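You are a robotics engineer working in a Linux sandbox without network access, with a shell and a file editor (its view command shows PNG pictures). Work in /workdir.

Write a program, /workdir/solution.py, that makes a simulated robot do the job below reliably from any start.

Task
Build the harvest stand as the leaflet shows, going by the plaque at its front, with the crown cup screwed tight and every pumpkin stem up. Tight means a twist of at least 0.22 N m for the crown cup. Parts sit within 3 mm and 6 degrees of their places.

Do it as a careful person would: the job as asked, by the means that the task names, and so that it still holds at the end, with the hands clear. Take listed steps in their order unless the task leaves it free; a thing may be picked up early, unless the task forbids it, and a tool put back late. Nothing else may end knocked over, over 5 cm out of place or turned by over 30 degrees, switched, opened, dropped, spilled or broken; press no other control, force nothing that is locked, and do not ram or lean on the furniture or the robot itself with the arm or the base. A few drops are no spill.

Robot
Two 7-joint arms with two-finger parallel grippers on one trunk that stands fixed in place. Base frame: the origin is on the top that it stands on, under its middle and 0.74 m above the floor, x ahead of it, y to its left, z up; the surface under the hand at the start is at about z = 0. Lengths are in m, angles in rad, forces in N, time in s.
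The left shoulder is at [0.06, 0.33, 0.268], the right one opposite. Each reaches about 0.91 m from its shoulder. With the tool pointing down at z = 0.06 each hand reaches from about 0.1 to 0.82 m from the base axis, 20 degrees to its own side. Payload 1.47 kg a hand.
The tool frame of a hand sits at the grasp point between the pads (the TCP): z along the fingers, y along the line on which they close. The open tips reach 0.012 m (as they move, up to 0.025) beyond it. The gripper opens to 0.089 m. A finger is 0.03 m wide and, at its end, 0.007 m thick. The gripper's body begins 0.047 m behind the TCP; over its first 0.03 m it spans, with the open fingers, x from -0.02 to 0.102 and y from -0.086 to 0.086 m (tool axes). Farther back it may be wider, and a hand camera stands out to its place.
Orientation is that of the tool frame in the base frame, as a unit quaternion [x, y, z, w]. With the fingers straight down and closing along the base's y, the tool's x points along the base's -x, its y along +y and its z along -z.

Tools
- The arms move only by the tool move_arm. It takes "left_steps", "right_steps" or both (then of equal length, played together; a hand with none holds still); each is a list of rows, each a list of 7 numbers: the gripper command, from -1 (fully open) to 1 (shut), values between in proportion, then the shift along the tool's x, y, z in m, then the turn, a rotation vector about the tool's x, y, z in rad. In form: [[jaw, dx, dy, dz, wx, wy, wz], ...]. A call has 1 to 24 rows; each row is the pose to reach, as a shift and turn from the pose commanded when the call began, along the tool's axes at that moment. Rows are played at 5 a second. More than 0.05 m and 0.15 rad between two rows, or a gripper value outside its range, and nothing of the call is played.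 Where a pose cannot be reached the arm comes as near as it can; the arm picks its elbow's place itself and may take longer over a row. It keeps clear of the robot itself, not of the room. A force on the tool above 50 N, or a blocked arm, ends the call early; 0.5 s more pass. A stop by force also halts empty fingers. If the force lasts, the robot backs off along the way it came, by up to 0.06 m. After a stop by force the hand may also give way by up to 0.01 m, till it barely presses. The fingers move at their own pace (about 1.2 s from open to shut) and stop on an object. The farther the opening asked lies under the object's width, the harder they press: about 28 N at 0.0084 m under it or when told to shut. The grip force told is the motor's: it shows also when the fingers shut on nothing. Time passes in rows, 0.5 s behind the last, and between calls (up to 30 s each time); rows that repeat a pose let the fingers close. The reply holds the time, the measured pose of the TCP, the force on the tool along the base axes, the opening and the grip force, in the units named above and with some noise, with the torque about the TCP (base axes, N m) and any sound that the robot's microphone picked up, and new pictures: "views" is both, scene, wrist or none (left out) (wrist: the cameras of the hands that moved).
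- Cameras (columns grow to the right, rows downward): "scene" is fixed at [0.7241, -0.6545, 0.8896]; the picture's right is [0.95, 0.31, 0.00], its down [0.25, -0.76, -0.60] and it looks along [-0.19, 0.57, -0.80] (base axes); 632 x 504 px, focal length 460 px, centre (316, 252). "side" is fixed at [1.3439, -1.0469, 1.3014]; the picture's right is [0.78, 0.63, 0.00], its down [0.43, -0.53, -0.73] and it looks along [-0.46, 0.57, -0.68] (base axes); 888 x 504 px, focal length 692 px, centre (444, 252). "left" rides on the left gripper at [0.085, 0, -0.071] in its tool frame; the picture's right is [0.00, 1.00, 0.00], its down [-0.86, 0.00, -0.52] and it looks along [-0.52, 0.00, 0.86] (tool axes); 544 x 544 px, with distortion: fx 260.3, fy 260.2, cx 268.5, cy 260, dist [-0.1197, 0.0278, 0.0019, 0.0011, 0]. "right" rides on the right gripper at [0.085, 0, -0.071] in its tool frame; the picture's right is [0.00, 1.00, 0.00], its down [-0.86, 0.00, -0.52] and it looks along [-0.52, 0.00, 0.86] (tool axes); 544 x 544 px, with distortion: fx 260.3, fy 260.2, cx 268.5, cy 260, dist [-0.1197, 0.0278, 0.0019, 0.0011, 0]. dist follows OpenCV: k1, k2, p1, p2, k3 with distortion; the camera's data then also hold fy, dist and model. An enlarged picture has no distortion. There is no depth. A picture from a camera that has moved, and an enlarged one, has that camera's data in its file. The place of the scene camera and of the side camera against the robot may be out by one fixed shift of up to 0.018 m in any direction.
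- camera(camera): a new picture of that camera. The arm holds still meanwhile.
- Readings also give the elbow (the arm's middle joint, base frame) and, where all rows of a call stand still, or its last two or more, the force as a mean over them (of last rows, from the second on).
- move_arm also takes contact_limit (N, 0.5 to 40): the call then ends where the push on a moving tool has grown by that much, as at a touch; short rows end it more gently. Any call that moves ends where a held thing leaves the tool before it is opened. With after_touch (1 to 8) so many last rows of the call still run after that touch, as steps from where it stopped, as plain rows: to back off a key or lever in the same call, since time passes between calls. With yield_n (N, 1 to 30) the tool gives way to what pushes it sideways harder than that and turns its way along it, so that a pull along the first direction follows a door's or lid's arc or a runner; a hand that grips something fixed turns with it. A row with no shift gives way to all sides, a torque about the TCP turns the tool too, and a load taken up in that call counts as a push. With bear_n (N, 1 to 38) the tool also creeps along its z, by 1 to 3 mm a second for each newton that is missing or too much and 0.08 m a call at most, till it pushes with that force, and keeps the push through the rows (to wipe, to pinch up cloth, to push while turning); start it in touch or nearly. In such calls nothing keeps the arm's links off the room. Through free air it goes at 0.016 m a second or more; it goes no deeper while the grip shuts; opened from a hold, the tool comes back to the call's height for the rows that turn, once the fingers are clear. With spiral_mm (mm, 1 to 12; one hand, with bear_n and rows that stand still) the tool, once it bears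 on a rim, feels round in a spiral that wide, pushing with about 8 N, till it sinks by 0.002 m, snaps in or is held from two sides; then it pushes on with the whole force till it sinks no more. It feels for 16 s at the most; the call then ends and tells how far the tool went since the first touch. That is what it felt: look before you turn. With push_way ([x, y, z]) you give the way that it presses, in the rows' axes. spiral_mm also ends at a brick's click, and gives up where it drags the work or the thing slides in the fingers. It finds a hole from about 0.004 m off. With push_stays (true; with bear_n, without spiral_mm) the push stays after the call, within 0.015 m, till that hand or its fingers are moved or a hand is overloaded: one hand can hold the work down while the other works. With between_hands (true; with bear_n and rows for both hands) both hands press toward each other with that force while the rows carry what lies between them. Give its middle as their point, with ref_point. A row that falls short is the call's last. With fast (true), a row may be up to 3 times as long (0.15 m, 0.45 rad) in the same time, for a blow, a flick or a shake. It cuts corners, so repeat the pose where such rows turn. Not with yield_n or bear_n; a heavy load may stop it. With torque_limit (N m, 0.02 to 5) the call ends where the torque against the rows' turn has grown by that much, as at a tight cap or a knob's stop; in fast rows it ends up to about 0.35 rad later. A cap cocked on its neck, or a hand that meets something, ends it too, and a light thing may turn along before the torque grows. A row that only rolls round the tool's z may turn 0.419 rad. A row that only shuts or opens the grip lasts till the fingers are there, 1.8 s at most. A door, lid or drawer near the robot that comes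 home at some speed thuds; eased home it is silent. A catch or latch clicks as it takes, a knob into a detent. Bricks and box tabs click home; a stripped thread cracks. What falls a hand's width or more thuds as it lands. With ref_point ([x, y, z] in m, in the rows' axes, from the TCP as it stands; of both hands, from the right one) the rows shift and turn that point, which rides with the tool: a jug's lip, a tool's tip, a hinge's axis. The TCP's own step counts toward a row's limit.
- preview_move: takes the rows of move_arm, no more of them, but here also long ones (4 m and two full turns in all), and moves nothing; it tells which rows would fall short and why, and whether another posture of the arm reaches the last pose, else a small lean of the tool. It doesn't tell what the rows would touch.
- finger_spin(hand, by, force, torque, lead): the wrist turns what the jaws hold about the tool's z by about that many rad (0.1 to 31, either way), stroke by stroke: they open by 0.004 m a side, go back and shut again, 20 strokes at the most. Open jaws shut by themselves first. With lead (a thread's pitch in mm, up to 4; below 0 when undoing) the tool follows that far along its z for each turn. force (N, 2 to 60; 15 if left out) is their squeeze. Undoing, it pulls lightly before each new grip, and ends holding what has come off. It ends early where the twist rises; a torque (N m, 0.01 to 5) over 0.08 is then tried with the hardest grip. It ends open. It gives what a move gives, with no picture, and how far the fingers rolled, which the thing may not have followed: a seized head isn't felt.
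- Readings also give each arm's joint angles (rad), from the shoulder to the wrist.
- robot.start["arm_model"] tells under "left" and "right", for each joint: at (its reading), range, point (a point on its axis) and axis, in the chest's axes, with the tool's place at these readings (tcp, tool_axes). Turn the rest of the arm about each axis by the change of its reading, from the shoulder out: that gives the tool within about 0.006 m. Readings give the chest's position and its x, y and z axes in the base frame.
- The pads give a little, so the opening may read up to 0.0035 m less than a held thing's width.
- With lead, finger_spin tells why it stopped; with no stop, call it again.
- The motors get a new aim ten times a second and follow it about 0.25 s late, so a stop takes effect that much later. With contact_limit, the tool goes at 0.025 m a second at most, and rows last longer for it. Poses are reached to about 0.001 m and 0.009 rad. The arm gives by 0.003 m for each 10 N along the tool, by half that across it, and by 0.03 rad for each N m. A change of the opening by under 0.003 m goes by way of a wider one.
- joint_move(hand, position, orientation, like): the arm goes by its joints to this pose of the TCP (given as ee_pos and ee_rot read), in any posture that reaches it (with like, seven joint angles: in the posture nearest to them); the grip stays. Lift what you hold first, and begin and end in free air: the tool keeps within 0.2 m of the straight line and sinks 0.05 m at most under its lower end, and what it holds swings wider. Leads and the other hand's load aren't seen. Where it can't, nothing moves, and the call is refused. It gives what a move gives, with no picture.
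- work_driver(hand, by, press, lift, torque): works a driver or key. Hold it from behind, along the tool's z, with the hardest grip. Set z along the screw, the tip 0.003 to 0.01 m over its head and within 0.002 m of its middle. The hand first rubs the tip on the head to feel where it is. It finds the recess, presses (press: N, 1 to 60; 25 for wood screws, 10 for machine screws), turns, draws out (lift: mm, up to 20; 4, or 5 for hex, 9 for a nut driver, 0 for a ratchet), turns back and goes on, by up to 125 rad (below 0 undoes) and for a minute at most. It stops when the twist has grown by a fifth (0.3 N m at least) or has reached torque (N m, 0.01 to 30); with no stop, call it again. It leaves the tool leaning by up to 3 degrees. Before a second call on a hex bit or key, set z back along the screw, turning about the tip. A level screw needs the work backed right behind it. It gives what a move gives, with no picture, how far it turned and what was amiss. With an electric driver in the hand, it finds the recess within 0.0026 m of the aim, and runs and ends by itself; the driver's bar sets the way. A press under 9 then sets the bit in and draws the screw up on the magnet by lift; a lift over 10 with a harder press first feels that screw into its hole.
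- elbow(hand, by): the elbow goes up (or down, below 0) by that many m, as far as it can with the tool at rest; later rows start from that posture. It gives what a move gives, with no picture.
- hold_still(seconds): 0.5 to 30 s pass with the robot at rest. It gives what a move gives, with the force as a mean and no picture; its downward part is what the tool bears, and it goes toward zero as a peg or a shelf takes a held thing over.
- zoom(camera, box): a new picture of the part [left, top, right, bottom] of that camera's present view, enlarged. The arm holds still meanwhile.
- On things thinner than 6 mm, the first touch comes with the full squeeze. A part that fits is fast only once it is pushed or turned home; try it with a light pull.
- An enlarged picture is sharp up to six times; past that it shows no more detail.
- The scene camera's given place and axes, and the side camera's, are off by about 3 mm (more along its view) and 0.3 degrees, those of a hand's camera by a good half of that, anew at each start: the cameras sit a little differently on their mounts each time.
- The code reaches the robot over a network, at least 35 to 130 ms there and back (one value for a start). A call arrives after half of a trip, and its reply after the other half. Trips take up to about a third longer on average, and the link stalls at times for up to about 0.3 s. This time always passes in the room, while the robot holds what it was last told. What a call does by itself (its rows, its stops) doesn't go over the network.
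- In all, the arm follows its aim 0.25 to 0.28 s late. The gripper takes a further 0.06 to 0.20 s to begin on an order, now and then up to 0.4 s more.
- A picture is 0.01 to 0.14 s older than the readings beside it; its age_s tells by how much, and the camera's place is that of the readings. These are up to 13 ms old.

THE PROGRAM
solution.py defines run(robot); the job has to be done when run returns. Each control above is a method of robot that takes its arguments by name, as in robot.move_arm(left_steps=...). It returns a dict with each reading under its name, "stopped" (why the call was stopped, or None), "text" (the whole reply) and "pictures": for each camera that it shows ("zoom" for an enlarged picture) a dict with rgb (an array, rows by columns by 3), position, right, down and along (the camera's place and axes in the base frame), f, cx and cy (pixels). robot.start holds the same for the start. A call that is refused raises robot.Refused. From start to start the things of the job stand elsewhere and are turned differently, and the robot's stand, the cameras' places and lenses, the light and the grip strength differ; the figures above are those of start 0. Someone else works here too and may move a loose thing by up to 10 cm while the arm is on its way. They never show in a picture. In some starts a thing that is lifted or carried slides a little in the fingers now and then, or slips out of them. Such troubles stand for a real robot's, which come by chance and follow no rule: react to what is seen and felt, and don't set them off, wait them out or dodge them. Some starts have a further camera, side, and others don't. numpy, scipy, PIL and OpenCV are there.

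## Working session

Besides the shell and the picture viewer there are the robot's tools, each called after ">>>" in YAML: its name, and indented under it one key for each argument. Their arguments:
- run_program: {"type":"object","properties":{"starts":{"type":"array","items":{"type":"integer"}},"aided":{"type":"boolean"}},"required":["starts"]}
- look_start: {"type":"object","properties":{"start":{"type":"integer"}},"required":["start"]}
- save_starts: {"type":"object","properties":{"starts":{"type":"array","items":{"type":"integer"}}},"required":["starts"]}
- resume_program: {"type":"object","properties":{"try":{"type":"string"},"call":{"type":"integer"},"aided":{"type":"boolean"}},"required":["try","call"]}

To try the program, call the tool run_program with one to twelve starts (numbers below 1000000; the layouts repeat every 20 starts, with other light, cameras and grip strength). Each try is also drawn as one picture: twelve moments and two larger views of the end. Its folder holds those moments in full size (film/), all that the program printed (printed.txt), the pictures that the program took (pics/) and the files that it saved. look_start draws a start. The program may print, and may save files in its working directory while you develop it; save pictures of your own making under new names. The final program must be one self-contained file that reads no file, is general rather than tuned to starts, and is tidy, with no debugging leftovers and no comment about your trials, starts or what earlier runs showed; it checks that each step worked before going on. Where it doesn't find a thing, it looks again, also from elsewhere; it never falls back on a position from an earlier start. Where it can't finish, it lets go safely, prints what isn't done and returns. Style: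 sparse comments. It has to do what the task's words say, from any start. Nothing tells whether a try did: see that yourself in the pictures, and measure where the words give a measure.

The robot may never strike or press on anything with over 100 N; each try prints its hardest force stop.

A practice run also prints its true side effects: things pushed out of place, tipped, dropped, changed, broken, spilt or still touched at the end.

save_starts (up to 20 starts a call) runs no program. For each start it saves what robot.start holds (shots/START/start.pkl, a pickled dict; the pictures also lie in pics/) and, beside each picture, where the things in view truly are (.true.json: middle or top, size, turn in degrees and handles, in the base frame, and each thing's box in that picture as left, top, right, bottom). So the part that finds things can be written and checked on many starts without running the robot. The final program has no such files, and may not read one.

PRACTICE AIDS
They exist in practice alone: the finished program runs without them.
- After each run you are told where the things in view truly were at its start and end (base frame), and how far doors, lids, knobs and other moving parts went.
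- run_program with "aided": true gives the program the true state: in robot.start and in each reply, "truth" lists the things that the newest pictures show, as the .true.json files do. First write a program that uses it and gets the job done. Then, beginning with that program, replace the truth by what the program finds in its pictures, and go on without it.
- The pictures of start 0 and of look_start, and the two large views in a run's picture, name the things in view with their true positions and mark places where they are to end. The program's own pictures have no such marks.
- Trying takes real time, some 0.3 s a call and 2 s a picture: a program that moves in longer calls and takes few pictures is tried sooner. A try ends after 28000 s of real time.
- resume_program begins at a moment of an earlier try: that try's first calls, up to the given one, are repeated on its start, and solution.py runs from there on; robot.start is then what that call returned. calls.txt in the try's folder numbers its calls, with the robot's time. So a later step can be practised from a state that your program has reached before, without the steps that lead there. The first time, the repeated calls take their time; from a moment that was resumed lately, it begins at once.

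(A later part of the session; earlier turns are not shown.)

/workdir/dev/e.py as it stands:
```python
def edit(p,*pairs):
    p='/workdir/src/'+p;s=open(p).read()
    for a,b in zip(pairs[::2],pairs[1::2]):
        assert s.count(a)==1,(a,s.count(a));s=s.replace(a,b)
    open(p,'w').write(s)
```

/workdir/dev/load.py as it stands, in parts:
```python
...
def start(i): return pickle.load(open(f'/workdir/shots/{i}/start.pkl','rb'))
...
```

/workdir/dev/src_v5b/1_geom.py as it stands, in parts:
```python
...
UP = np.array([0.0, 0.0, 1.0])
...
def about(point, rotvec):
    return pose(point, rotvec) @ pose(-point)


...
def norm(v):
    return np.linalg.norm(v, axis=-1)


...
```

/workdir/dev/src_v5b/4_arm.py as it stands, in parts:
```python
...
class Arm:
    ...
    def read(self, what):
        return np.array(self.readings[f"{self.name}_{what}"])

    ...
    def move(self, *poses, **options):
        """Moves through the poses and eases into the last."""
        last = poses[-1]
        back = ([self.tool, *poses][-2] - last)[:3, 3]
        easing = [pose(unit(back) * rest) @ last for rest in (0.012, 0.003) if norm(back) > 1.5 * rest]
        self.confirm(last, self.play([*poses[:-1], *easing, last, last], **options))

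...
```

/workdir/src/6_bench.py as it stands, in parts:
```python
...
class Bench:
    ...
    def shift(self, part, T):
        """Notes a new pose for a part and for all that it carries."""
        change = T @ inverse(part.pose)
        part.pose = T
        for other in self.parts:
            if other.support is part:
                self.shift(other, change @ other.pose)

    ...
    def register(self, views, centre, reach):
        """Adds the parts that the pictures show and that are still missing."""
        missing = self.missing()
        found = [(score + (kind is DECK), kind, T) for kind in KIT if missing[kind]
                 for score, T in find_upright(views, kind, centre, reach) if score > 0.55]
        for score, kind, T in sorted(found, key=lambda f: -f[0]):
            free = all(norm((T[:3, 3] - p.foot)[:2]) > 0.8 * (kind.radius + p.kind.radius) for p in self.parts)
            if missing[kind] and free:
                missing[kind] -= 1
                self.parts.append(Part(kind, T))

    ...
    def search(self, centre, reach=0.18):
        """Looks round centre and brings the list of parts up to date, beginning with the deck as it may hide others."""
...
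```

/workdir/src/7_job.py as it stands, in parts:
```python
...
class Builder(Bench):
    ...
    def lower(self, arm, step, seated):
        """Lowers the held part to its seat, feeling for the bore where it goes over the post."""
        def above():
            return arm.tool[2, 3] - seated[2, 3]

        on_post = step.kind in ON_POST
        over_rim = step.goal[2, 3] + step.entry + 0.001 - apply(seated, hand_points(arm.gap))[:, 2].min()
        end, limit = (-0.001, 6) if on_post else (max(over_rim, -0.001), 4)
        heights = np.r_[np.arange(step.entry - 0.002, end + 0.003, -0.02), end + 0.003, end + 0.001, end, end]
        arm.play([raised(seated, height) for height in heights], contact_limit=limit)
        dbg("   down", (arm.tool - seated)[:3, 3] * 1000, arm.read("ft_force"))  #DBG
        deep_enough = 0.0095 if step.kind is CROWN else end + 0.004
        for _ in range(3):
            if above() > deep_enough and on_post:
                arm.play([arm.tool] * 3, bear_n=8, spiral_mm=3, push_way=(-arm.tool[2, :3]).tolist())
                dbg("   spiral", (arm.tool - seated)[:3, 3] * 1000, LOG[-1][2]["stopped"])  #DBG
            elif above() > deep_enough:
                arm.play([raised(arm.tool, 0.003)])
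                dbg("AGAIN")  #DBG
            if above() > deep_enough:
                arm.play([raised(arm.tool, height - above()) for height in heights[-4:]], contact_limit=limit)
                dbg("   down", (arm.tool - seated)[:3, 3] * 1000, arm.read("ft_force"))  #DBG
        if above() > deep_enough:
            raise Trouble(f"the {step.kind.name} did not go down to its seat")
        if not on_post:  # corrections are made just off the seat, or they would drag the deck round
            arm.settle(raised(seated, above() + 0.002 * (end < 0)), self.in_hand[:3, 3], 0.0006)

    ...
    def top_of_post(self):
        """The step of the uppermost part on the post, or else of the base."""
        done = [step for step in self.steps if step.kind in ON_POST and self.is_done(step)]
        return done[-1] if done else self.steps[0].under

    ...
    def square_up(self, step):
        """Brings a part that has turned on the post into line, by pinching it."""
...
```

```bash
cd /workdir/dev; python3 - <<'E'
from e import edit
edit('7_job.py',"0.002 * (end < 0)","0.002 * (end < 0.002)")
E
cat > job9.py <<'E'


_adv,_rel=Builder.advance,Builder.release
_todo={13:1,15:-1,16:1,17:-1}
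def _turning(s,arm,spare=0.012):
    A=about(s.held.foot,_turning.a*UP)
    arm.move(A@arm.tool);s.shift(s.held,A@s.held.pose);_rel(s,arm,spare)
def _advance(s,step):
    k=s.steps.index(step)
    if k in _todo and int(s.robot.start['pictures']['scene']['rgb'].sum())%2:
        _turning.a=0.05*_todo.pop(k);Builder.release=_turning;dbg('TURN',k)
        try:s.square_up(s.top_of_post())
        finally:Builder.release=_rel
    _adv(s,step)
Builder.advance=_advance
E
cd ..; sh dev/mk.sh dev/job9.py
```

```text
(no output)
```

>>> run_program:
  starts: [90,92,91,83,86,33]

```text
start 90: the program ran to its end; ended at 944 s after 606 calls; force stops 0; side effects: none; picture: runs/038_start90/film.png
truly, at the start (base frame, m): stand base middle [0.45, -0.046, 0.103], turned 92.0 degrees; thumb pot middle [0.593, -0.43, 0.031], turned 91.0 degrees; thyme plug middle [0.504, -0.432, 0.049], turned 91.0 degrees; baby pumpkin middle [0.403, -0.435, 0.029], turned 91.0 degrees; thumb pot middle [0.591, -0.336, 0.031], turned 91.0 degrees; thyme plug middle [0.502, -0.337, 0.049], turned 91.0 degrees; baby pumpkin middle [0.401, -0.339, 0.029], turned 131.0 degrees; thumb pot middle [0.589, -0.241, 0.031], turned 91.0 degrees; thyme plug middle [0.5, -0.242, 0.049], turned 91.0 degrees; baby pumpkin middle [0.399, -0.244, 0.029], turned 171.0 degrees; long spacer middle [0.35, 0.365, 0.056], turned 90.0 degrees; short spacer middle [0.42, 0.365, 0.033], turned 90.0 degrees; round deck middle [0.407, 0.225, 0.02], turned 90.0 degrees; candle cup middle [0.525, 0.14, 0.019], turned 90.0 degrees; beeswax candle middle [0.525, 0.288, 0.031], turned 90.0 degrees; candle cup middle [0.525, 0.215, 0.019], turned 90.0 degrees
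truly, at the end (base frame, m): stand base middle [0.45, -0.046, 0.103], turned 92.0 degrees; thumb pot middle [0.494, -0.118, 0.047], turned 83.0 degrees; thyme plug middle [0.497, -0.118, 0.07], turned 81.0 degrees; baby pumpkin middle [0.41, -0.12, 0.045], turned -7.0 degrees; thumb pot middle [0.364, -0.05, 0.047], turned 133.0 degrees; thyme plug middle [0.365, -0.048, 0.07], turned 163.0 degrees; baby pumpkin middle [0.405, 0.025, 0.045], turned -137.0 degrees; thumb pot middle [0.489, 0.028, 0.047], turned 83.0 degrees; thyme plug middle [0.49, 0.027, 0.07], turned 64.0 degrees; baby pumpkin middle [0.533, -0.044, 0.045], turned 143.0 degrees; long spacer middle [0.45, -0.047, 0.071], turned 92.0 degrees; short spacer middle [0.45, -0.046, 0.168], turned 92.0 degrees; round deck middle [0.449, -0.047, 0.131], turned 93.0 degrees; candle cup middle [0.448, 0.007, 0.138], turned 72.0 degrees; beeswax candle middle [0.448, 0.008, 0.154], turned 72.0 degrees; candle cup middle [0.451, -0.101, 0.138], turned 67.0 degrees
All parts are on the stand, and the crown cup bore 0.30 N m.
The loose parts sit within 1.9 mm of their places.
real 1285 cpu 67

start 92: the program ran to its end; ended at 1294 s after 767 calls; force stops 0; side effects: none; picture: runs/038_start92/film.png
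truly, at the start (base frame, m): stand base middle [0.492, -0.045, 0.103], turned 91.0 degrees; thumb pot middle [0.603, -0.428, 0.031], turned 93.0 degrees; thyme plug middle [0.514, -0.432, 0.049], turned 93.0 degrees; baby pumpkin middle [0.413, -0.438, 0.029], turned 93.0 degrees; thumb pot middle [0.598, -0.334, 0.031], turned 93.0 degrees; thyme plug middle [0.509, -0.337, 0.049], turned 93.0 degrees; baby pumpkin middle [0.409, -0.342, 0.029], turned 133.0 degrees; thumb pot middle [0.594, -0.239, 0.031], turned 93.0 degrees; thyme plug middle [0.505, -0.242, 0.049], turned 93.0 degrees; baby pumpkin middle [0.405, -0.247, 0.029], turned 173.0 degrees; long spacer middle [0.347, 0.364, 0.056], turned 93.0 degrees; short spacer middle [0.417, 0.368, 0.033], turned 93.0 degrees; round deck middle [0.412, 0.228, 0.02], turned 93.0 degrees; candle cup middle [0.534, 0.149, 0.019], turned 93.0 degrees; beeswax candle middle [0.526, 0.297, 0.031], turned 93.0 degrees; candle cup middle [0.53, 0.224, 0.019], turned 93.0 degrees
truly, at the end (base frame, m): stand base middle [0.491, -0.045, 0.103], turned 89.0 degrees; thumb pot middle [0.533, -0.119, 0.047], turned 82.0 degrees; thyme plug middle [0.534, -0.12, 0.07], turned 83.0 degrees; baby pumpkin middle [0.448, -0.119, 0.045], turned 69.0 degrees; thumb pot middle [0.407, -0.044, 0.047], turned 147.0 degrees; thyme plug middle [0.407, -0.043, 0.07], turned 162.0 degrees; baby pumpkin middle [0.45, 0.028, 0.045], turned -138.0 degrees; thumb pot middle [0.535, 0.028, 0.047], turned 82.0 degrees; thyme plug middle [0.537, 0.028, 0.07], turned 79.0 degrees; baby pumpkin middle [0.575, -0.047, 0.045], turned 136.0 degrees; long spacer middle [0.492, -0.046, 0.071], turned 179.0 degrees; short spacer middle [0.492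, -0.046, 0.168], turned 89.0 degrees; round deck middle [0.492, -0.045, 0.131], turned 179.0 degrees; candle cup middle [0.492, 0.01, 0.138], turned -57.0 degrees; beeswax candle middle [0.492, 0.01, 0.154], turned 13.0 degrees; candle cup middle [0.491, -0.098, 0.138], turned 32.0 degrees
the right hand is empty; trying again
the left hand is empty; trying again
All parts are on the stand, and the crown cup bore 0.28 N m.
The loose parts sit within 2.2 mm of their places.
real 1944 cpu 92

start 91: the program ran to its end; ended at 1180 s after 738 calls; force stops 0; side effects: none; picture: runs/038_start91/film.png
truly, at the start (base frame, m): stand base middle [0.506, -0.048, 0.103], turned 89.0 degrees; thumb pot middle [0.587, -0.462, 0.031], turned 90.0 degrees; thyme plug middle [0.498, -0.461, 0.049], turned 90.0 degrees; baby pumpkin middle [0.397, -0.461, 0.029], turned 90.0 degrees; thumb pot middle [0.588, -0.367, 0.031], turned 90.0 degrees; thyme plug middle [0.498, -0.366, 0.049], turned 90.0 degrees; baby pumpkin middle [0.398, -0.366, 0.029], turned 130.0 degrees; thumb pot middle [0.588, -0.272, 0.031], turned 90.0 degrees; thyme plug middle [0.499, -0.271, 0.049], turned 90.0 degrees; baby pumpkin middle [0.398, -0.27, 0.029], turned 170.0 degrees; long spacer middle [0.35, 0.365, 0.056], turned 90.0 degrees; short spacer middle [0.42, 0.365, 0.033], turned 90.0 degrees; round deck middle [0.407, 0.225, 0.02], turned 90.0 degrees; candle cup middle [0.525, 0.14, 0.019], turned 90.0 degrees; beeswax candle middle [0.525, 0.288, 0.031], turned 90.0 degrees; candle cup middle [0.525, 0.215, 0.019], turned 90.0 degrees
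truly, at the end (base frame, m): stand base middle [0.506, -0.048, 0.103], turned 89.0 degrees; thumb pot middle [0.546, -0.122, 0.047], turned 78.0 degrees; thyme plug middle [0.547, -0.123, 0.07], turned 48.0 degrees; baby pumpkin middle [0.462, -0.12, 0.045], turned -12.0 degrees; thumb pot middle [0.421, -0.047, 0.047], turned 128.0 degrees; thyme plug middle [0.423, -0.046, 0.07], turned 98.0 degrees; baby pumpkin middle [0.466, 0.025, 0.045], turned -143.0 degrees; thumb pot middle [0.549, 0.025, 0.047], turned 108.0 degrees; thyme plug middle [0.55, 0.023, 0.07], turned 78.0 degrees; baby pumpkin middle [0.589, -0.051, 0.045], turned -141.0 degrees; long spacer middle [0.506, -0.048, 0.071], turned 178.0 degrees; short spacer middle [0.505, -0.048, 0.168], turned 88.0 degrees; round deck middle [0.506, -0.048, 0.131], turned 179.0 degrees; candle cup middle [0.506, 0.007, 0.138], turned 62.0 degrees; beeswax candle middle [0.505, 0.007, 0.154], turned 67.0 degrees; candle cup middle [0.505, -0.102, 0.138], turned 50.0 degrees
the white pumpkin is not where it was; trying again
All parts are on the stand, and the crown cup bore 0.42 N m.
The loose parts sit within 2.3 mm of their places.
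real 1728 cpu 76

start 83: the program ran to its end; ended at 1151 s after 709 calls; force stops 0; side effects: none; picture: runs/038_start83/film.png
truly, at the start (base frame, m): stand base middle [0.507, -0.046, 0.103], turned 89.0 degrees; thumb pot middle [0.604, -0.439, 0.031], turned 93.0 degrees; thyme plug middle [0.515, -0.444, 0.049], turned 93.0 degrees; baby pumpkin middle [0.414, -0.45, 0.029], turned 93.0 degrees; thumb pot middle [0.599, -0.344, 0.031], turned 93.0 degrees; thyme plug middle [0.51, -0.349, 0.049], turned 93.0 degrees; baby pumpkin middle [0.409, -0.355, 0.029], turned 133.0 degrees; thumb pot middle [0.593, -0.25, 0.031], turned 93.0 degrees; thyme plug middle [0.504, -0.254, 0.049], turned 93.0 degrees; baby pumpkin middle [0.404, -0.26, 0.029], turned 173.0 degrees; long spacer middle [0.354, 0.368, 0.056], turned 90.0 degrees; short spacer middle [0.424, 0.367, 0.033], turned 90.0 degrees; round deck middle [0.411, 0.228, 0.02], turned 90.0 degrees; candle cup middle [0.528, 0.142, 0.019], turned 90.0 degrees; beeswax candle middle [0.529, 0.29, 0.031], turned 90.0 degrees; candle cup middle [0.529, 0.217, 0.019], turned 90.0 degrees
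truly, at the end (base frame, m): stand base middle [0.506, -0.046, 0.103], turned 89.0 degrees; thumb pot middle [0.546, -0.12, 0.047], turned 84.0 degrees; thyme plug middle [0.548, -0.12, 0.07], turned 87.0 degrees; baby pumpkin middle [0.462, -0.117, 0.045], turned -8.0 degrees; thumb pot middle [0.42, -0.044, 0.047], turned 152.0 degrees; thyme plug middle [0.42, -0.043, 0.07], turned 163.0 degrees; baby pumpkin middle [0.465, 0.027, 0.045], turned -140.0 degrees; thumb pot middle [0.55, 0.026, 0.047], turned 97.0 degrees; thyme plug middle [0.552, 0.026, 0.07], turned 70.0 degrees; baby pumpkin middle [0.591, -0.048, 0.045], turned -179.0 degrees; long spacer middle [0.506, -0.046, 0.071], turned 179.0 degrees; short spacer middle [0.506, -0.046, 0.168], turned 89.0 degrees; round deck middle [0.506, -0.046, 0.131], turned 179.0 degrees; candle cup middle [0.507, 0.009, 0.138], turned 68.0 degrees; beeswax candle middle [0.507, 0.01, 0.154], turned 68.0 degrees; candle cup middle [0.505, -0.1, 0.138], turned 54.0 degrees
the thumb pot is not where it was; trying again
All parts are on the stand, and the crown cup bore 0.35 N m.
The loose parts sit within 2.0 mm of their places.
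real 1780 cpu 80

start 86: the program ran to its end; ended at 1106 s after 723 calls; force stops 0; side effects: none; picture: runs/038_start86/film.png
truly, at the start (base frame, m): stand base middle [0.503, -0.048, 0.103], turned 88.0 degrees; thumb pot middle [0.588, -0.482, 0.031], turned 87.0 degrees; thyme plug middle [0.499, -0.476, 0.049], turned 87.0 degrees; baby pumpkin middle [0.398, -0.471, 0.029], turned 87.0 degrees; thumb pot middle [0.593, -0.387, 0.031], turned 87.0 degrees; thyme plug middle [0.504, -0.381, 0.049], turned 87.0 degrees; baby pumpkin middle [0.404, -0.375, 0.029], turned 127.0 degrees; thumb pot middle [0.599, -0.292, 0.031], turned 87.0 degrees; thyme plug middle [0.51, -0.286, 0.049], turned 87.0 degrees; baby pumpkin middle [0.41, -0.28, 0.029], turned 167.0 degrees; long spacer middle [0.346, 0.379, 0.056], turned 91.0 degrees; short spacer middle [0.416, 0.381, 0.033], turned 91.0 degrees; round deck middle [0.406, 0.241, 0.02], turned 91.0 degrees; candle cup middle [0.526, 0.158, 0.019], turned 91.0 degrees; beeswax candle middle [0.522, 0.306, 0.031], turned 91.0 degrees; candle cup middle [0.524, 0.233, 0.019], turned 91.0 degrees
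truly, at the end (base frame, m): stand base middle [0.503, -0.048, 0.103], turned 88.0 degrees; thumb pot middle [0.544, -0.122, 0.047], turned 84.0 degrees; thyme plug middle [0.544, -0.121, 0.07], turned 83.0 degrees; baby pumpkin middle [0.458, -0.119, 0.045], turned -16.0 degrees; thumb pot middle [0.418, -0.043, 0.047], turned 149.0 degrees; thyme plug middle [0.418, -0.042, 0.07], turned 160.0 degrees; baby pumpkin middle [0.464, 0.028, 0.045], turned -147.0 degrees; thumb pot middle [0.55, 0.025, 0.047], turned 85.0 degrees; thyme plug middle [0.549, 0.025, 0.07], turned 104.0 degrees; baby pumpkin middle [0.588, -0.052, 0.045], turned -150.0 degrees; long spacer middle [0.503, -0.048, 0.071], turned 177.0 degrees; short spacer middle [0.503, -0.048, 0.168], turned 88.0 degrees; round deck middle [0.503, -0.048, 0.131], turned 178.0 degrees; candle cup middle [0.505, 0.007, 0.138], turned 67.0 degrees; beeswax candle middle [0.506, 0.007, 0.154], turned 39.0 degrees; candle cup middle [0.502, -0.102, 0.138], turned 52.0 degrees
All parts are on the stand, and the crown cup bore 0.39 N m.
The loose parts sit within 1.7 mm of their places.
real 1612 cpu 70

start 33: the program ran to its end; ended at 1654 s after 1027 calls; force stops 0; side effects: none; picture: runs/038_start33/film.png
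truly, at the start (base frame, m): stand base middle [0.521, -0.038, 0.103], turned 90.0 degrees; thumb pot middle [0.575, -0.467, 0.031], turned 86.0 degrees; thyme plug middle [0.486, -0.462, 0.049], turned 86.0 degrees; baby pumpkin middle [0.385, -0.456, 0.029], turned 86.0 degrees; thumb pot middle [0.58, -0.373, 0.031], turned 86.0 degrees; thyme plug middle [0.491, -0.367, 0.049], turned 86.0 degrees; baby pumpkin middle [0.391, -0.361, 0.029], turned 126.0 degrees; thumb pot middle [0.586, -0.278, 0.031], turned 86.0 degrees; thyme plug middle [0.497, -0.272, 0.049], turned 86.0 degrees; baby pumpkin middle [0.397, -0.266, 0.029], turned 166.0 degrees; long spacer middle [0.35, 0.365, 0.056], turned 90.0 degrees; short spacer middle [0.42, 0.365, 0.033], turned 90.0 degrees; round deck middle [0.407, 0.225, 0.02], turned 90.0 degrees; candle cup middle [0.525, 0.14, 0.019], turned 90.0 degrees; beeswax candle middle [0.525, 0.288, 0.031], turned 90.0 degrees; candle cup middle [0.525, 0.215, 0.019], turned 90.0 degrees
truly, at the end (base frame, m): stand base middle [0.521, -0.038, 0.103], turned 90.0 degrees; thumb pot middle [0.564, -0.11, 0.047], turned 77.0 degrees; thyme plug middle [0.562, -0.111, 0.07], turned -84.0 degrees; baby pumpkin middle [0.48, -0.11, 0.045], turned -16.0 degrees; thumb pot middle [0.436, -0.038, 0.047], turned 157.0 degrees; thyme plug middle [0.436, -0.038, 0.07], turned 158.0 degrees; baby pumpkin middle [0.479, 0.036, 0.045], turned -144.0 degrees; thumb pot middle [0.564, 0.037, 0.047], turned -174.0 degrees; thyme plug middle [0.565, 0.035, 0.07], turned 43.0 degrees; baby pumpkin middle [0.605, -0.036, 0.045], turned -84.0 degrees; long spacer middle [0.521, -0.038, 0.071], turned -180.0 degrees; short spacer middle [0.521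, -0.038, 0.168], turned 0.0 degrees; round deck middle [0.52, -0.037, 0.131], turned -180.0 degrees; candle cup middle [0.519, 0.018, 0.138], turned 128.0 degrees; beeswax candle middle [0.519, 0.018, 0.154], turned 64.0 degrees; candle cup middle [0.521, -0.091, 0.138], turned 62.0 degrees
the thumb pot is not where it was; trying again
the right hand is empty; trying again
the right hand was stopped: stopped in row 4 (right hand): the force on the tool changed by as much as was asked; the commanded pose now lies on the row's line, as far along as the tool got; trying again
the left hand was stopped: stopped in row 4 (left hand): the force on the tool changed by as much as was asked; the commanded pose now lies on the row's line, as far along as the tool got; trying again
the left hand was stopped: stopped in row 1 (left hand): the force on the tool changed by as much as was asked; the commanded pose now lies on the row's line, as far along as the tool got; trying again
All parts are on the stand, and the crown cup bore 0.27 N m.
The loose parts sit within 2.5 mm of their places.
real 2810 cpu 170
```

```bash
cd /workdir; for s in 90 92 91 83 86 33; do echo "== $s"; grep -E 'TURN|SQUARE|AGAIN|TROUBLE|RIGHT|NUDGE|support.*round deck|check (orange|round|candle)|stock (orange|candle)' runs/038_start$s/dbg.txt | sed -E 's/ +/ /g; s/support \[[^]]*\] [^ ]+ ([^ ]+) [0-9]+ round deck/deck m\1/; s/ pumpkin//; s/\] \[/] [/; s/stock ([a-z]+) \[[^]]*\]/stock \1/' | cut -c1-70 | tr '\n' ';'; echo; done
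```

```text
== 90
368 check round deck [-0.31, 0.56] 0.12;381 deck m0.83 0.08;390 deck m0.86 -0.25;391 check candle cup [0.17, -0.31] 0.0;407 deck m0.97 -0.24;418 deck m0.89 0.79;419 check candle cup [0.08, -0.45] 0.0;442 deck m0.9 0.83;443 check candle [-0.46, 0.09] -0.0;466 deck m0.91 0.82;467 check candle [-0.39, 0.56] 0.0;482 deck m0.86 0.94;490 deck m0.76 0.9;491 check orange [-0.39, 0.3] 0.0;505 deck m0.89 0.87;513 deck m0.91 0.65;514 check orange [-1.4, 0.24] -0.0;591 check orange [0.75, -0.12] -0.0;602 stock candle [0.03, -0.69] 3 0.74;602 stock candle [0.28, -0.8] 2 0.71;602 stock orange [0.0, -1.02] 3 0.82;602 stock orange [-0.07, -0.55] 2 0.84;602 check round deck [-0.64, 0.86] 0.65;602 check candle cup [-0.34, -0.29] 0.0;602 check candle cup [-0.39, -0.11] 0.0;602 check candle [-0.34, -0.26] 0.0;602 check candle [-0.82, 0.39] 0.0;602 check orange [-0.52, -0.77] 0.0;602 check orange [-1.47, -0.31] -0.0;602 check orange [0.75, -0.11] -0.0;
== 92
265 TROUBLE the right hand is empty;372 check round deck [0.21, -0.45] 0.42;383 TROUBLE the left hand is empty;396 stock candle cup [494.62, 6.67, 127.0] [2.15, -2.46] 3 0.29;396 stock candle cup [495.71, -94.45, 127.0] [3.16, 5.42] 3 0.31;406 check round deck [0.2, -0.45] 0.42;418 deck m0.91 0.74;431 deck m0.88 0.94;432 check candle cup [1.0, -0.05] -0.0;447 deck m0.94 0.93;454 deck m0.81 0.92;455 check candle cup [0.57, 0.0] -0.0;455 TURN 13;455 SQUARE round deck right 0.5 90.04;470 check round deck [0.21, 0.53] 3.25;470 SQUARE round deck left 0.5 270.04;482 check round deck [0.63, -0.77] 0.07;503 deck m0.88 0.1;504 check candle [-0.52, -0.03] 0.0;527 deck m0.86 0.16;528 check candle [0.95, -0.21] -0.0;528 TURN 15;528 SQUARE round deck right 0.5 90.04;548 check round deck [0.22, -0.1] -2.89;548 SQUARE round deck right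 0.5 90.04;556 check round deck [0.23, 0.29] 0.01;573 deck m0.89 0.23;580 deck m0.67 0.29;581 check orange [0.65, -0.28] 0.0;581 TURN 16;581 SQUARE round deck right 0.5 90.04;600 check round deck [0.1, 0.02] 2.86;600 SQUARE round deck right 0.5 90.04;608 check round deck [0.01, 0.29] -0.72;625 deck m0.85 -0.45;634 deck m0.88 -0.41;635 check orange [0.84, 0.56] 0.0;635 TURN 17;635 SQUARE round deck right 0.5 90.04;650 check round deck [0.05, 0.37] -2.77;650 SQUARE round deck right 0.5 90.04;657 check round deck [-0.03, 0.56] 0.01;752 check orange [0.47, 0.27] -0.0;763 stock candle [-0.1, 1.41] 2 0.89;763 stock candle [0.72, -0.24] 2 0.79;763 stock orange [-0.91, 0.48] 3 0.83;763 stock orange [0.84, 0.53] 2 0.84;763 check round deck [-0.02, 0.56] 0.01;763 check candle cup [0.12, 1.44] -0.0;763 check candle cup [-2.19, 0.34] -0.0;763 check candle [-0.57, 0.23] -0.0;763 check candle [0.84, 1.55] 0.0;763 check orange [-0.47, 0.47] 0.0;763 check orange [1.54, 0.65] 0.0;763 check orange [0.47, 0.26] -0.0;
== 91
208 TROUBLE the white is not where it was;375 check round deck [0.25, -0.71] -0.19;389 deck m0.88 -0.23;397 deck m0.87 -0.17;398 check candle cup [0.09, -0.28] 0.0;413 deck m0.95 -0.1;424 deck m0.84 -0.26;425 check candle cup [-0.36, -0.05] -0.0;425 TURN 13;425 SQUARE round deck right 0.5 88.35;445 check round deck [-0.6, 0.17] 2.76;445 SQUARE round deck left 0.5 268.35;457 check round deck [0.48, -1.38] -0.73;481 deck m0.92 -0.51;482 check candle [0.37, 0.09] -0.0;506 deck m0.88 -0.41;507 check candle [0.13, -0.07] 0.0;507 TURN 15;507 SQUARE round deck right 0.5 88.35;524 check round deck [-0.43, -0.2] -3.02;524 SQUARE round deck right 0.5 88.35;533 check round deck [-0.47, -0.01] -0.29;550 deck m0.86 -0.22;557 deck m0.7 -0.17;558 check orange [0.07, -0.64] 0.0;558 TURN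 16;558 SQUARE round deck left 0.5 268.35;568 check round deck [0.01, -1.08] 2.84;568 SQUARE round deck right 0.5 88.35;582 check round deck [-0.79, 0.04] 0.35;599 deck m0.86 0.42;608 deck m0.87 0.39;609 check orange [-0.06, 0.72] -0.0;609 TURN 17;609 SQUARE round deck right 0.5 88.35;624 check round deck [-0.7, -0.06] -3.07;624 SQUARE round deck left 0.5 268.35;637 check round deck [-0.14, -1.25] 0.29;723 check orange [0.22, -0.88] 0.0;734 stock candle [0.9, 1.05] 3 0.75;734 stock candle [-1.5, 0.19] 2 0.74;734 stock orange [0.37, 1.28] 3 0.83;734 stock orange [0.08, 0.05] 2 0.86;734 check round deck [-0.14, -1.25] 0.29;734 check candle cup [0.3, -0.06] 0.0;734 check candle cup [-0.74, -0.65] 0.0;734 check candle [-1.92, 0.01] 0.0;734 check candle [1.18, 0.84] 0.0;734 check orange [0.15, 0.65] 0.0;734 check orange [0.17, 0.74] 0.0;734 check orange [0.22, -0.88] -0.0;
== 83
74 TROUBLE the thumb pot is not where it was;387 check round deck [0.21, 0.35] 0.49;400 deck m0.93 0.52;410 deck m0.93 0.28;411 check candle cup [0.23, -0.33] 0.0;426 deck m0.97 0.33;435 deck m0.88 0.58;436 check candle cup [0.07, 0.33] -0.0;460 deck m0.95 0.51;461 check candle [-0.13, 0.83] -0.0;487 deck m0.9 0.58;488 check candle [0.46, -0.11] 0.0;502 deck m0.89 0.62;511 deck m0.72 0.67;512 check orange [0.76, 0.15] 0.0;527 deck m0.9 0.62;537 deck m0.88 0.74;538 check orange [-0.42, 1.86] 0.0;556 deck m0.91 0.79;564 deck m0.93 0.79;565 check orange [-1.91, 1.67] -0.0;577 deck m0.93 0.79;589 deck m0.9 0.68;590 check orange [-0.97, 2.12] 0.0;602 deck m0.91 0.67;612 deck m0.91 0.67;613 check orange [-2.09, 0.4] -0.0;694 check orange [0.28, -1.5] -0.0;705 stock candle [0.46, -0.1] 3 0.81;705 stock candle [0.15, 0.01] 2 0.76;705 stock orange [0.22, -0.37] 3 0.81;705 stock orange [0.14, -0.69] 2 0.83;705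 check round deck [-0.3, 0.33] 0.67;705 check candle cup [-0.4, -0.15] -0.0;705 check candle cup [-0.11, 0.39] -0.0;705 check candle [-0.64, 0.89] -0.0;705 check candle [0.34, -0.25] -0.0;705 check orange [0.35, -0.06] 0.0;705 check orange [-1.94, -0.28] 0.0;705 check orange [0.28, -1.5] -0.0;
== 86
138 AGAIN;356 check round deck [0.44, 0.41] -0.01;370 deck m0.91 -0.05;377 deck m0.86 -0.06;378 check candle cup [0.45, 0.29] -0.0;393 deck m0.98 -0.01;402 deck m0.83 -0.15;403 check candle cup [-0.52, -0.31] 0.0;403 TURN 13;403 SQUARE round deck right 0.5 87.45;417 check round deck [-0.01, 0.96] 2.72;417 SQUARE round deck left 0.5 267.45;435 check round deck [-0.07, -0.68] -0.54;458 deck m0.9 -0.59;459 check candle [-0.09, 0.35] -0.0;483 deck m0.87 -0.62;484 check candle [-0.8, -0.28] -0.0;484 TURN 15;484 SQUARE round deck right 0.5 87.45;504 check round deck [0.52, 0.94] -2.49;504 SQUARE round deck left 0.5 267.45;520 check round deck [0.6, -0.94] 0.16;533 deck m0.82 0.14;540 deck m0.71 0.2;541 check orange [-0.14, -0.28] 0.0;541 TURN 16;541 SQUARE round deck left 0.5 267.45;552 check round deck [0.19, -0.58] 2.73;552 SQUARE round deck right 0.5 87.45;567 check round deck [0.34, 1.19] 0.22;584 deck m0.84 -0.03;595 deck m0.86 -0.08;596 check orange [0.07, 0.17] 0.0;596 TURN 17;596 SQUARE round deck left 0.5 267.45;607 check round deck [0.03, -0.26] -3.04;607 SQUARE round deck left 0.5 267.45;620 check round deck [0.43, -0.87] 0.3;708 check orange [0.84, -0.23] -0.0;719 stock candle [1.54, 0.57] 3 0.89;719 stock candle [0.33, 0.6] 2 0.86;719 stock orange [-0.4, 0.72] 2 0.83;719 stock orange [0.02, -0.3] 2 0.8;719 check round deck [0.43, -0.87] 0.3;719 check candle cup [0.99, 0.16] 0.0;719 check candle cup [-0.85, -0.82] 0.0;719 check candle [0.35, 0.61] -0.0;719 check candle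 [1.11, -0.44] 0.0;719 check orange [-0.33, -0.34] 0.0;719 check orange [0.2, -1.42] 0.0;719 check orange [0.84, -0.22] -0.0;
== 33
75 TROUBLE the thumb pot is not where it was;218 TROUBLE the right hand is empty;234 RIGHT thyme plug right [611.47, -290.36, 39.02] [55.83, -10.03] 63;475 check round deck [0.26, -0.5] -0.32;489 deck m0.95 -0.36;498 deck m0.86 0.2;499 check candle cup [0.04, -0.12] 0.0;514 deck m0.94 0.26;525 deck m0.89 0.19;526 check candle cup [0.04, 0.26] 0.0;526 TURN 13;526 SQUARE round deck right 0.5 90.72;541 check round deck [0.02, 0.45] 3.23;541 SQUARE round deck left 0.5 270.72;553 check round deck [0.36, -0.75] -0.47;575 deck m0.93 0.64;576 check candle [0.12, 0.89] -0.0;604 deck m0.91 -0.97;605 check candle [-0.71, 1.35] -0.0;605 TURN 15;605 SQUARE round deck right 0.5 90.72;625 check round deck [0.1, 0.21] -2.75;625 SQUARE round deck left 0.5 270.72;640 check round deck [-0.63, -1.47] -0.29;653 deck m0.89 -0.21;665 deck m0.78 -0.2;666 check orange [-0.05, -1.3] -0.0;666 TURN 16;666 SQUARE round deck left 0.5 270.72;682 check round deck [-0.01, -0.62] 2.65;682 SQUARE round deck right 0.5 90.72;699 check round deck [-0.46, 0.42] 0.23;716 deck m0.88 -0.12;729 deck m0.85 -0.13;730 check orange [-0.29, 1.82] 0.0;730 TURN 17;730 SQUARE round deck left 0.5 270.72;742 check round deck [-0.02, -0.6] -3.15;742 SQUARE round deck right 0.5 0.72;750 TROUBLE the right hand was stopped: stopped in row 4 (right hand):;760 stock candle [0.86, 0.51] 3 0.76;760 stock candle [-0.83, 0.43] 3 0.74;760 stock orange [2.6, 0.09] 3 0.85;760 stock orange [0.03, -0.05] 3 0.83;760 check round deck [-0.02, -0.6] -3.15;760 check candle cup [1.36, -0.5] 0.0;760 check candle cup [-1.48, -0.08] -0.0;760 check candle [0.16, 1.18] -0.0;760 check candle [0.2, 1.7] -0.0;760 check orange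 [2.5, -1.27] -0.0;760 check orange [0.38, 3.35] 0.0;760 SQUARE round deck left 0.5 1.01;768 TROUBLE the left hand was stopped: stopped in row 4 (left hand): t;782 stock candle [0.33, -0.16] 3 0.8;782 stock candle [-0.21, -0.24] 3 0.8;782 stock orange [0.04, -0.2] 3 0.82;782 stock orange [0.07, -0.23] 3 0.85;782 check round deck [-0.02, -0.6] -3.15;782 check candle cup [1.36, -0.5] -0.0;782 check candle cup [-1.48, -0.07] -0.0;782 check candle [-0.05, 0.93] -0.0;782 check candle [0.54, 1.54] -0.0;782 SQUARE round deck right 0.5 90.72;790 check round deck [0.37, 0.64] 0.45;807 deck m0.84 0.25;809 TROUBLE the left hand was stopped: stopped in row 1 (left hand): t;833 stock candle [-0.66, -0.45] 3 0.85;833 stock candle [-0.53, -0.26] 3 0.83;833 stock orange [-0.8, 3.07] 3 0.83;833 check round deck [0.06, 0.29] 0.25;833 check candle cup [0.22, 0.02] -0.0;833 check candle cup [-0.21, 0.37] -0.0;833 check candle [-1.38, 0.9] -0.0;833 check candle [0.57, 1.66] -0.0;845 deck m0.87 0.17;855 deck m0.76 0.3;856 check orange [-2.13, 0.31] -0.0;873 deck m0.89 -0.16;880 deck m0.88 -0.18;881 check orange [-0.28, 0.76] -0.0;960 check orange [3.18, 0.97] 0.0;987 check orange [0.71, 1.2] 0.0;993 stock candle [0.25, 0.08] 3 0.74;993 stock candle [-0.09, 0.05] 2 0.79;993 stock orange [-0.2, 0.07] 3 0.79;993 stock orange [-0.09, -0.16] 2 0.91;993 check round deck [-0.51, -0.15] -0.18;993 check candle cup [0.05, -0.42] -0.0;993 check candle cup [-1.19, -0.07] -0.0;993 check candle [-1.63, 0.52] -0.0;993 check candle [0.04, 1.31] -0.0;993 check orange [-2.96, -0.4] -0.0;993 check orange [-0.37, 0.6] -0.0;993 check orange [0.7, 1.2] -0.0;1007 deck m0.83 0.03;1016 check orange [-0.65, 0.93] 0.0;1023 stock candle [0.06, 0.19] 3 0.77;1023 stock candle [0.11, 0.11] 2 0.78;1023 stock orange [-0.24,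 0.53] 3 0.76;1023 stock orange [0.03, -0.04] 2 0.9;1023 check round deck [-0.31, -0.18] 0.03;1023 check candle cup [0.06, -0.45] -0.0;1023 check candle cup [-0.78, -0.1] -0.0;1023 check candle [-1.51, 0.6] -0.0;1023 check candle [0.32, 1.47] -0.0;1023 check orange [-0.88, 1.47] 0.0;1023 check orange [-0.13, 0.33] -0.0;1023 check orange [0.71, 1.2] -0.0;
```

```bash
cd /workdir; awk '$1>=512 && $1<=613' runs/038_start83/dbg.txt | sed -E 's/ +/ /g' | cut -c1-120; echo; awk '$1>=930 && $1<=987' runs/038_start33/dbg.txt | sed -E 's/ +/ /g' | cut -c1-120;  awk '$1>=790 && $1<=812' runs/038_start33/dbg.txt | sed -E 's/ +/ /g' | cut -c1-120; python3 - <<'E'
import glob,re,numpy as np
for g in ('02[5-8]','03[034]','038'):
    D={}
    for f in glob.glob(f'/workdir/runs/{g}_start*/dbg.txt'):
        L=open(f).read().split('\n')
        for a,b in zip(L,L[1:]):
            if ' placed ' in a and ' check ' in b:
                m=re.search(r'check ([a-z ]+) \[(\S+), (\S+)\]',b);D.setdefault(m[1],[]).append(np.hypot(float(m[2]),float(m[3])))
    print(g,{k:(len(v),np.round(np.percentile(v,[50,90,100]),1).tolist()) for k,v in D.items() if 'pumpkin' in k or 'plug' in k or k=='candle'})
E
```

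```text
512 placed 0.85
512 check orange pumpkin [0.76, 0.15] 0.0
512 orange pumpkin left tilt 0.0 [-60.0, -0.36]
516 far 0.83
518 pick [604.17, 209.84, 8.0] 0.83
520 gap 42.4 27.7 [-0.72, -0.68, -0.9] [0.6, 0.5, 0.9]
522 held [-0.74, -0.5, -0.0] [-0.0, 0.0, 0.0] 0.82 42.4
527 support [-0.15, 0.31] -0.05 0.9 270 round deck 0.62
528 held [0.37, -0.27, -0.01] [0.0, 0.0, 0.0] 0.76 42.4
530 held [0.87, -0.69, -0.0] [0.0, 0.0, 0.0] 0.69 42.4
533 down [0.38, -0.01, -0.41] [0.2, 0.5, 1.0]
537 support [-0.48, -0.1] 0.12 0.88 264 round deck 0.74
538 placed 0.85
538 check orange pumpkin [-0.42, 1.86] 0.0
538 orange pumpkin right tilt 0.0 [-0.29, -0.29]
546 far 0.87
548 pick [451.66, -43.29, 127.0] 0.85
550 gap 42.2 27.2 [-0.46, -0.09, -1.3] [-1.4, 0.6, -0.2]
552 held [0.17, -0.5, 0.0] [0.0, -0.0, -0.0] 0.73 42.2
556 support [-0.15, -0.03] 0.05 0.91 271 round deck 0.79
557 held [-0.22, 0.06, -0.0] [-0.0, 0.0, 0.0] 0.79 42.2
559 held [1.2, -0.99, -0.01] [0.0, -0.0, -0.0] 0.69 42.2
561 down [-0.71, 0.52, -0.21] [0.4, 1.2, 0.6]
564 support [-0.12, 0.01] -0.0 0.93 266 round deck 0.79
565 placed 0.84
565 check orange pumpkin [-1.91, 1.67] -0.0
565 orange pumpkin right tilt 0.0 [-0.24, -0.24]
567 far 0.89
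569 pick [450.84, -43.48, 127.0] 0.82
571 gap 42.1 27.8 [-1.35, -0.57, 1.7] [0.3, 0.4, 1.1]
573 held [-0.42, -0.76, -0.01] [-0.0, -0.0, -0.0] 0.78 42.1
577 support [-0.03, -0.03] 0.01 0.93 266 round deck 0.79
578 held [-0.29, 0.36, 0.01] [0.0, -0.0, 0.0] 0.77 42.1
580 held [1.27, -0.86, 0.0] [-0.0, 0.0, 0.0] 0.73 42.1
582 down [-0.87, 0.1, -0.29] [-0.9, 0.2, 2.1]
589 support [0.2, -0.13] -0.12 0.9 259 round deck 0.68
590 placed 0.82
590 check orange pumpkin [-0.97, 2.12] 0.0
590 orange pumpkin right tilt 0.0 [-0.35, -0.35]
592 far 0.87
594 pick [451.37, -42.98, 127.0] 0.83
596 gap 41.5 28.3 [0.13, 0.02, -0.7] [-0.8, 0.1, 0.2]
598 held [-0.28, -0.21, 0.0] [0.0, -0.0, -0.0] 0.71 41.5
602 support [0.05, 0.04] -0.01 0.91 260 round deck 0.67
603 held [-0.13, -0.05, 0.0] [-0.0, 0.0, 0.0] 0.77 41.5
605 held [1.2, -0.98, -0.0] [0.0, 0.0, -0.0] 0.7 41.5
607 down [0.36, -0.68, 0.0] [0.3, 0.5, 1.0]
612 support [0.04, 0.09] -0.01 0.91 258 round deck 0.67
613 placed 0.86
613 check orange pumpkin [-2.09, 0.4] -0.0
613 short spacer left tilt 0.0 [-0.07, -1.03]

931 spin the twist at the wrist rose to the torque asked for 6.74 [0.78, 0.59, -2.3]
934 twist [0.0, 0.0, 0.27, 0.27] 11.8
938 placed 0.93
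938 check crown cup [0.95, 0.43] 0.0
938 orange pumpkin left tilt 0.0 [-0.07, -39.72]
941 far 0.88
943 pick [507.1, 350.46, 8.2] 0.83
945 gap 42.3 27.4 [-1.5, 0.96, 0.5] [0.2, 0.4, 1.4]
947 held [0.22, -0.77, -0.0] [-0.0, 0.0, 0.0] 0.78 42.3
951 support [-0.85, -0.26] 0.0 0.9 168 crown cup 0.0
952 held [0.09, -0.2, -0.0] [-0.0, -0.0, -0.0] 0.85 42.3
954 held [-0.04, 0.09, -0.0] [0.0, 0.0, -0.0] 0.78 42.3
957 down [0.14, -0.21, 6.1] [-0.2, -0.3, 0.1]
960 placed 0.81
960 check orange pumpkin [3.18, 0.97] 0.0
960 orange pumpkin right tilt 0.0 [40.28, 40.28]
967 far 0.79
969 pick [524.25, -36.4, 213.0] 0.77
971 gap 43.7 28.0 [-0.76, 1.45, -2.5] [-0.3, 0.0, 0.6]
973 held [-0.89, -0.92, 0.0] [-0.0, -0.0, -0.0] 0.7 43.7
976 support [0.58, 1.16] 0.0 0.93 165 crown cup 0.0
977 held [-1.07, 0.56, -0.0] [0.0, 0.0, 0.0] 0.85 43.7
979 held [-0.28, 0.55, 0.0] [-0.0, -0.0, 0.0] 0.75 43.7
982 down [0.42, 1.61, 0.2] [-0.4, -0.5, 0.0]
987 placed 0.85
987 check orange pumpkin [0.71, 1.2] 0.0
790 placed 0.9
790 check round deck [0.37, 0.64] 0.45
790 orange pumpkin left tilt 0.0 [7.86, 1.17]
797 far 0.88
799 pick [465.91, -35.74, 127.0] 0.85
801 gap 43.4 28.0 [-0.37, 1.12, 1.1] [-0.6, -0.1, 0.4]
803 held [-0.05, -0.38, 0.0] [-0.0, -0.0, -0.0] 0.81 43.4
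807 support [-0.32, -0.35] -0.2 0.84 76 round deck 0.25
808 held [0.0, 0.01, -0.0] [0.0, -0.0, -0.0] 0.72 43.4
809 TROUBLE the left hand was stopped: stopped in row 1 (left hand): the force on the tool changed by as much as was ask
02[5-8] {'thyme plug': (78, [1.3, 2.7, 5.5]), 'white pumpkin': (95, [0.9, 2.1, 5.0]), 'candle': (42, [0.6, 1.2, 1.7]), 'orange pumpkin': (74, [0.9, 1.9, 2.9])}
03[034] {'thyme plug': (56, [1.1, 2.9, 3.3]), 'white pumpkin': (52, [0.8, 1.6, 3.4]), 'candle': (32, [0.8, 1.3, 1.9]), 'orange pumpkin': (31, [1.0, 2.2, 7.6])}
038 {'thyme plug': (18, [1.7, 2.9, 3.1]), 'white pumpkin': (21, [1.3, 2.5, 3.0]), 'candle': (12, [0.6, 1.0, 1.5]), 'orange pumpkin': (25, [1.0, 2.3, 3.3])}
```

```bash
cd /workdir; cat > dev/heldreg.py <<'E'
import glob,re,numpy as np
D={}
num=r'\[(\S+), (\S+?)[,\]]'
for f in glob.glob('/workdir/runs/0[23]*_start*/dbg.txt'):
    if int(f.split('/')[-2][:3])<25: continue
    cur=None
    for l in open(f):
        m=re.match(r'\d+ (\w[\w ]+?) (left|right) tilt (\S+) \[(\S+), (\S+)\]',l)
        if m: cur=dict(k=m[1],yaw=np.radians(float(m[5])),h=[],m=[],down=None);continue
        if cur is None: continue
        if ' held ' in l:
            cur['h'].append([float(x) for x in re.search(num,l).groups()]);cur['m'].append(float(l.split()[-2]))
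        elif ' down ' in l: cur['down']=np.array([float(x) for x in re.search(num,l).groups()])
        elif 'TROUBLE' in l or 'DROP' in l: cur=None
        elif ' check ' in l:
            if len(cur['h'])==3 and cur['down'] is not None:
                e=np.array([float(x) for x in re.search(num,l).groups()])
                if abs(cur['down']).max()<.6:e=e-cur['down']
                c,s=np.cos(cur['yaw']),np.sin(cur['yaw'])
                D.setdefault(cur['k'],[]).append((np.array(cur['h']),np.array([[c,s],[-s,c]])@e,cur['m']))
            cur=None
for k in ('thumb pot','thyme plug','white pumpkin','candle cup','candle','orange pumpkin'):
    H=np.array([d[0] for d in D[k]]);E=np.array([d[1] for d in D[k]]);M=np.array([d[2] for d in D[k]])
    ok=(np.abs(H[:,1:]).max((1,2))<2)&(np.linalg.norm(E,axis=1)<4);H,E,M=H[ok],E[ok],M[ok]
    print(k,len(H),'of',len(ok))
    for a in(0,1):
        X=np.c_[H[:,:,a],np.ones(len(H))];w=np.linalg.lstsq(X,E[:,a],rcond=None)[0]
        print('  axis',a,'sd d',H[:,:,a].std(0).round(2),'mean d',H[:,:,a].mean(0).round(2),'coef',w.round(2),'rms',np.sqrt((E[:,a]**2).mean()).round(2),'->',(E[:,a]-X@w).std().round(2))
    for w in ((0,0,0),(0,0,1),(0,0,.5),(0,.5,1),(0,.5,.5),(0,1,1)):
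        R=np.linalg.norm(E+np.einsum('j,njk->nk',w,H),axis=1);print('    undo',w,np.percentile(R,[50,90,97]).round(2))
E
python3 dev/heldreg.py
```

```text
Traceback (most recent call last):
  File "/workdir/dev/heldreg.py", line 12, in <module>
    cur['h'].append([float(x) for x in re.search(num,l).groups()]);cur['m'].append(float(l.split()[-2]))
                                                                                   ~~~~~^^^^^^^^^^^^^^^
ValueError: could not convert string to float: 'measured'
```

```bash
cd /workdir; sed -i "s/if ' held ' in l:/if '  held [' in l:/" dev/heldreg.py; python3 dev/heldreg.py
```

```text
Traceback (most recent call last):
  File "/workdir/dev/heldreg.py", line 13, in <module>
    elif ' down ' in l: cur['down']=np.array([float(x) for x in re.search(num,l).groups()])
                                                                ^^^^^^^^^^^^^^^^^^^^^^^
AttributeError: 'NoneType' object has no attribute 'groups'
```

```bash
cd /workdir; sed -i "s/elif ' down ' in l:/elif '  down [' in l:/" dev/heldreg.py; python3 dev/heldreg.py
```

```text
thumb pot 170 of 173
  axis 0 sd d [0.43 0.18 0.04] mean d [-0.03 -0.02  0.01] coef [-0.7  -0.86  1.7  -0.02] rms 0.54 -> 0.41
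  axis 1 sd d [0.14 0.13 0.05] mean d [ 0.03  0.03 -0.  ] coef [-0.05  1.05  1.51 -0.12] rms 0.58 -> 0.54
    undo (0, 0, 0) [0.61 1.21 1.56]
    undo (0, 0, 1) [0.61 1.24 1.56]
    undo (0, 0, 0.5) [0.62 1.22 1.56]
    undo (0, 0.5, 1) [0.62 1.26 1.57]
    undo (0, 0.5, 0.5) [0.62 1.24 1.57]
    undo (0, 1, 1) [0.61 1.27 1.59]
thyme plug 160 of 166
  axis 0 sd d [0.89 0.37 0.26] mean d [-0.42 -0.14  0.04] coef [-0.13 -0.39  0.05  0.48] rms 1.19 -> 1.01
  axis 1 sd d [0.18 0.12 0.09] mean d [0.05 0.03 0.02] coef [-0.86  0.65 -0.83  0.2 ] rms 1.04 -> 1.01
    undo (0, 0, 0) [1.2  2.73 3.19]
    undo (0, 0, 1) [1.2  2.75 3.35]
    undo (0, 0, 0.5) [1.23 2.74 3.3 ]
    undo (0, 0.5, 1) [1.19 2.73 3.26]
    undo (0, 0.5, 0.5) [1.2  2.72 3.18]
    undo (0, 1, 1) [1.24 2.71 3.25]
white pumpkin 176 of 180
  axis 0 sd d [0.53 0.33 0.23] mean d [ 0.11  0.12 -0.02] coef [-0.84 -1.02 -0.04 -0.33] rms 1.0 -> 0.7
  axis 1 sd d [0.36 0.34 0.22] mean d [ 0.05 -0.04 -0.04] coef [-0.59 -0.67 -0.76 -0.11] rms 0.64 -> 0.59
    undo (0, 0, 0) [0.88 1.82 2.55]
    undo (0, 0, 1) [0.81 2.12 2.66]
    undo (0, 0, 0.5) [0.86 1.99 2.49]
    undo (0, 0.5, 1) [0.83 1.88 2.48]
    undo (0, 0.5, 0.5) [0.86 1.8  2.54]
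    undo (0, 1, 1) [0.85 1.76 2.72]
candle cup 96 of 96
  axis 0 sd d [0.53 0.14 0.03] mean d [ 0.02 -0.03  0.  ] coef [-0.3  -0.79  1.23 -0.06] rms 0.52 -> 0.48
  axis 1 sd d [0.19 0.08 0.03] mean d [ 0.06  0.03 -0.  ] coef [-1.03  0.54 -0.08  0.08] rms 0.47 -> 0.41
    undo (0, 0, 0) [0.57 1.06 1.3 ]
    undo (0, 0, 1) [0.6  1.05 1.3 ]
    undo (0, 0, 0.5) [0.59 1.06 1.3 ]
    undo (0, 0.5, 1) [0.58 1.05 1.28]
    undo (0, 0.5, 0.5) [0.57 1.06 1.29]
    undo (0, 1, 1) [0.58 1.06 1.27]
candle 95 of 95
  axis 0 sd d [0.63 0.11 0.03] mean d [0.02 0.03 0.  ] coef [-0.63  0.02  1.93 -0.27] rms 0.7 -> 0.49
  axis 1 sd d [0.21 0.05 0.02] mean d [0.06 0.01 0.  ] coef [-0.93 -2.44 -2.95  0.04] rms 0.51 -> 0.45
    undo (0, 0, 0) [0.71 1.31 1.7 ]
    undo (0, 0, 1) [0.7  1.34 1.71]
    undo (0, 0, 0.5) [0.7  1.33 1.71]
    undo (0, 0.5, 1) [0.71 1.28 1.68]
    undo (0, 0.5, 0.5) [0.7  1.27 1.68]
    undo (0, 1, 1) [0.72 1.26 1.66]
orange pumpkin 142 of 144
  axis 0 sd d [0.58 0.31 0.4 ] mean d [-0.33  0.04  0.2 ] coef [-0.76 -0.29 -1.25  0.19] rms 0.95 -> 0.67
  axis 1 sd d [0.37 0.23 0.29] mean d [ 0.06 -0.07 -0.04] coef [-0.99 -1.02 -0.79 -0.1 ] rms 0.87 -> 0.72
    undo (0, 0, 0) [0.99 2.1  2.52]
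    undo (0, 0, 1) [0.97 1.96 2.57]
    undo (0, 0, 0.5) [0.96 1.94 2.55]
    undo (0, 0.5, 1) [0.96 1.94 2.56]
    undo (0, 0.5, 0.5) [0.93 1.95 2.47]
    undo (0, 1, 1) [1.   1.99 2.55]
```

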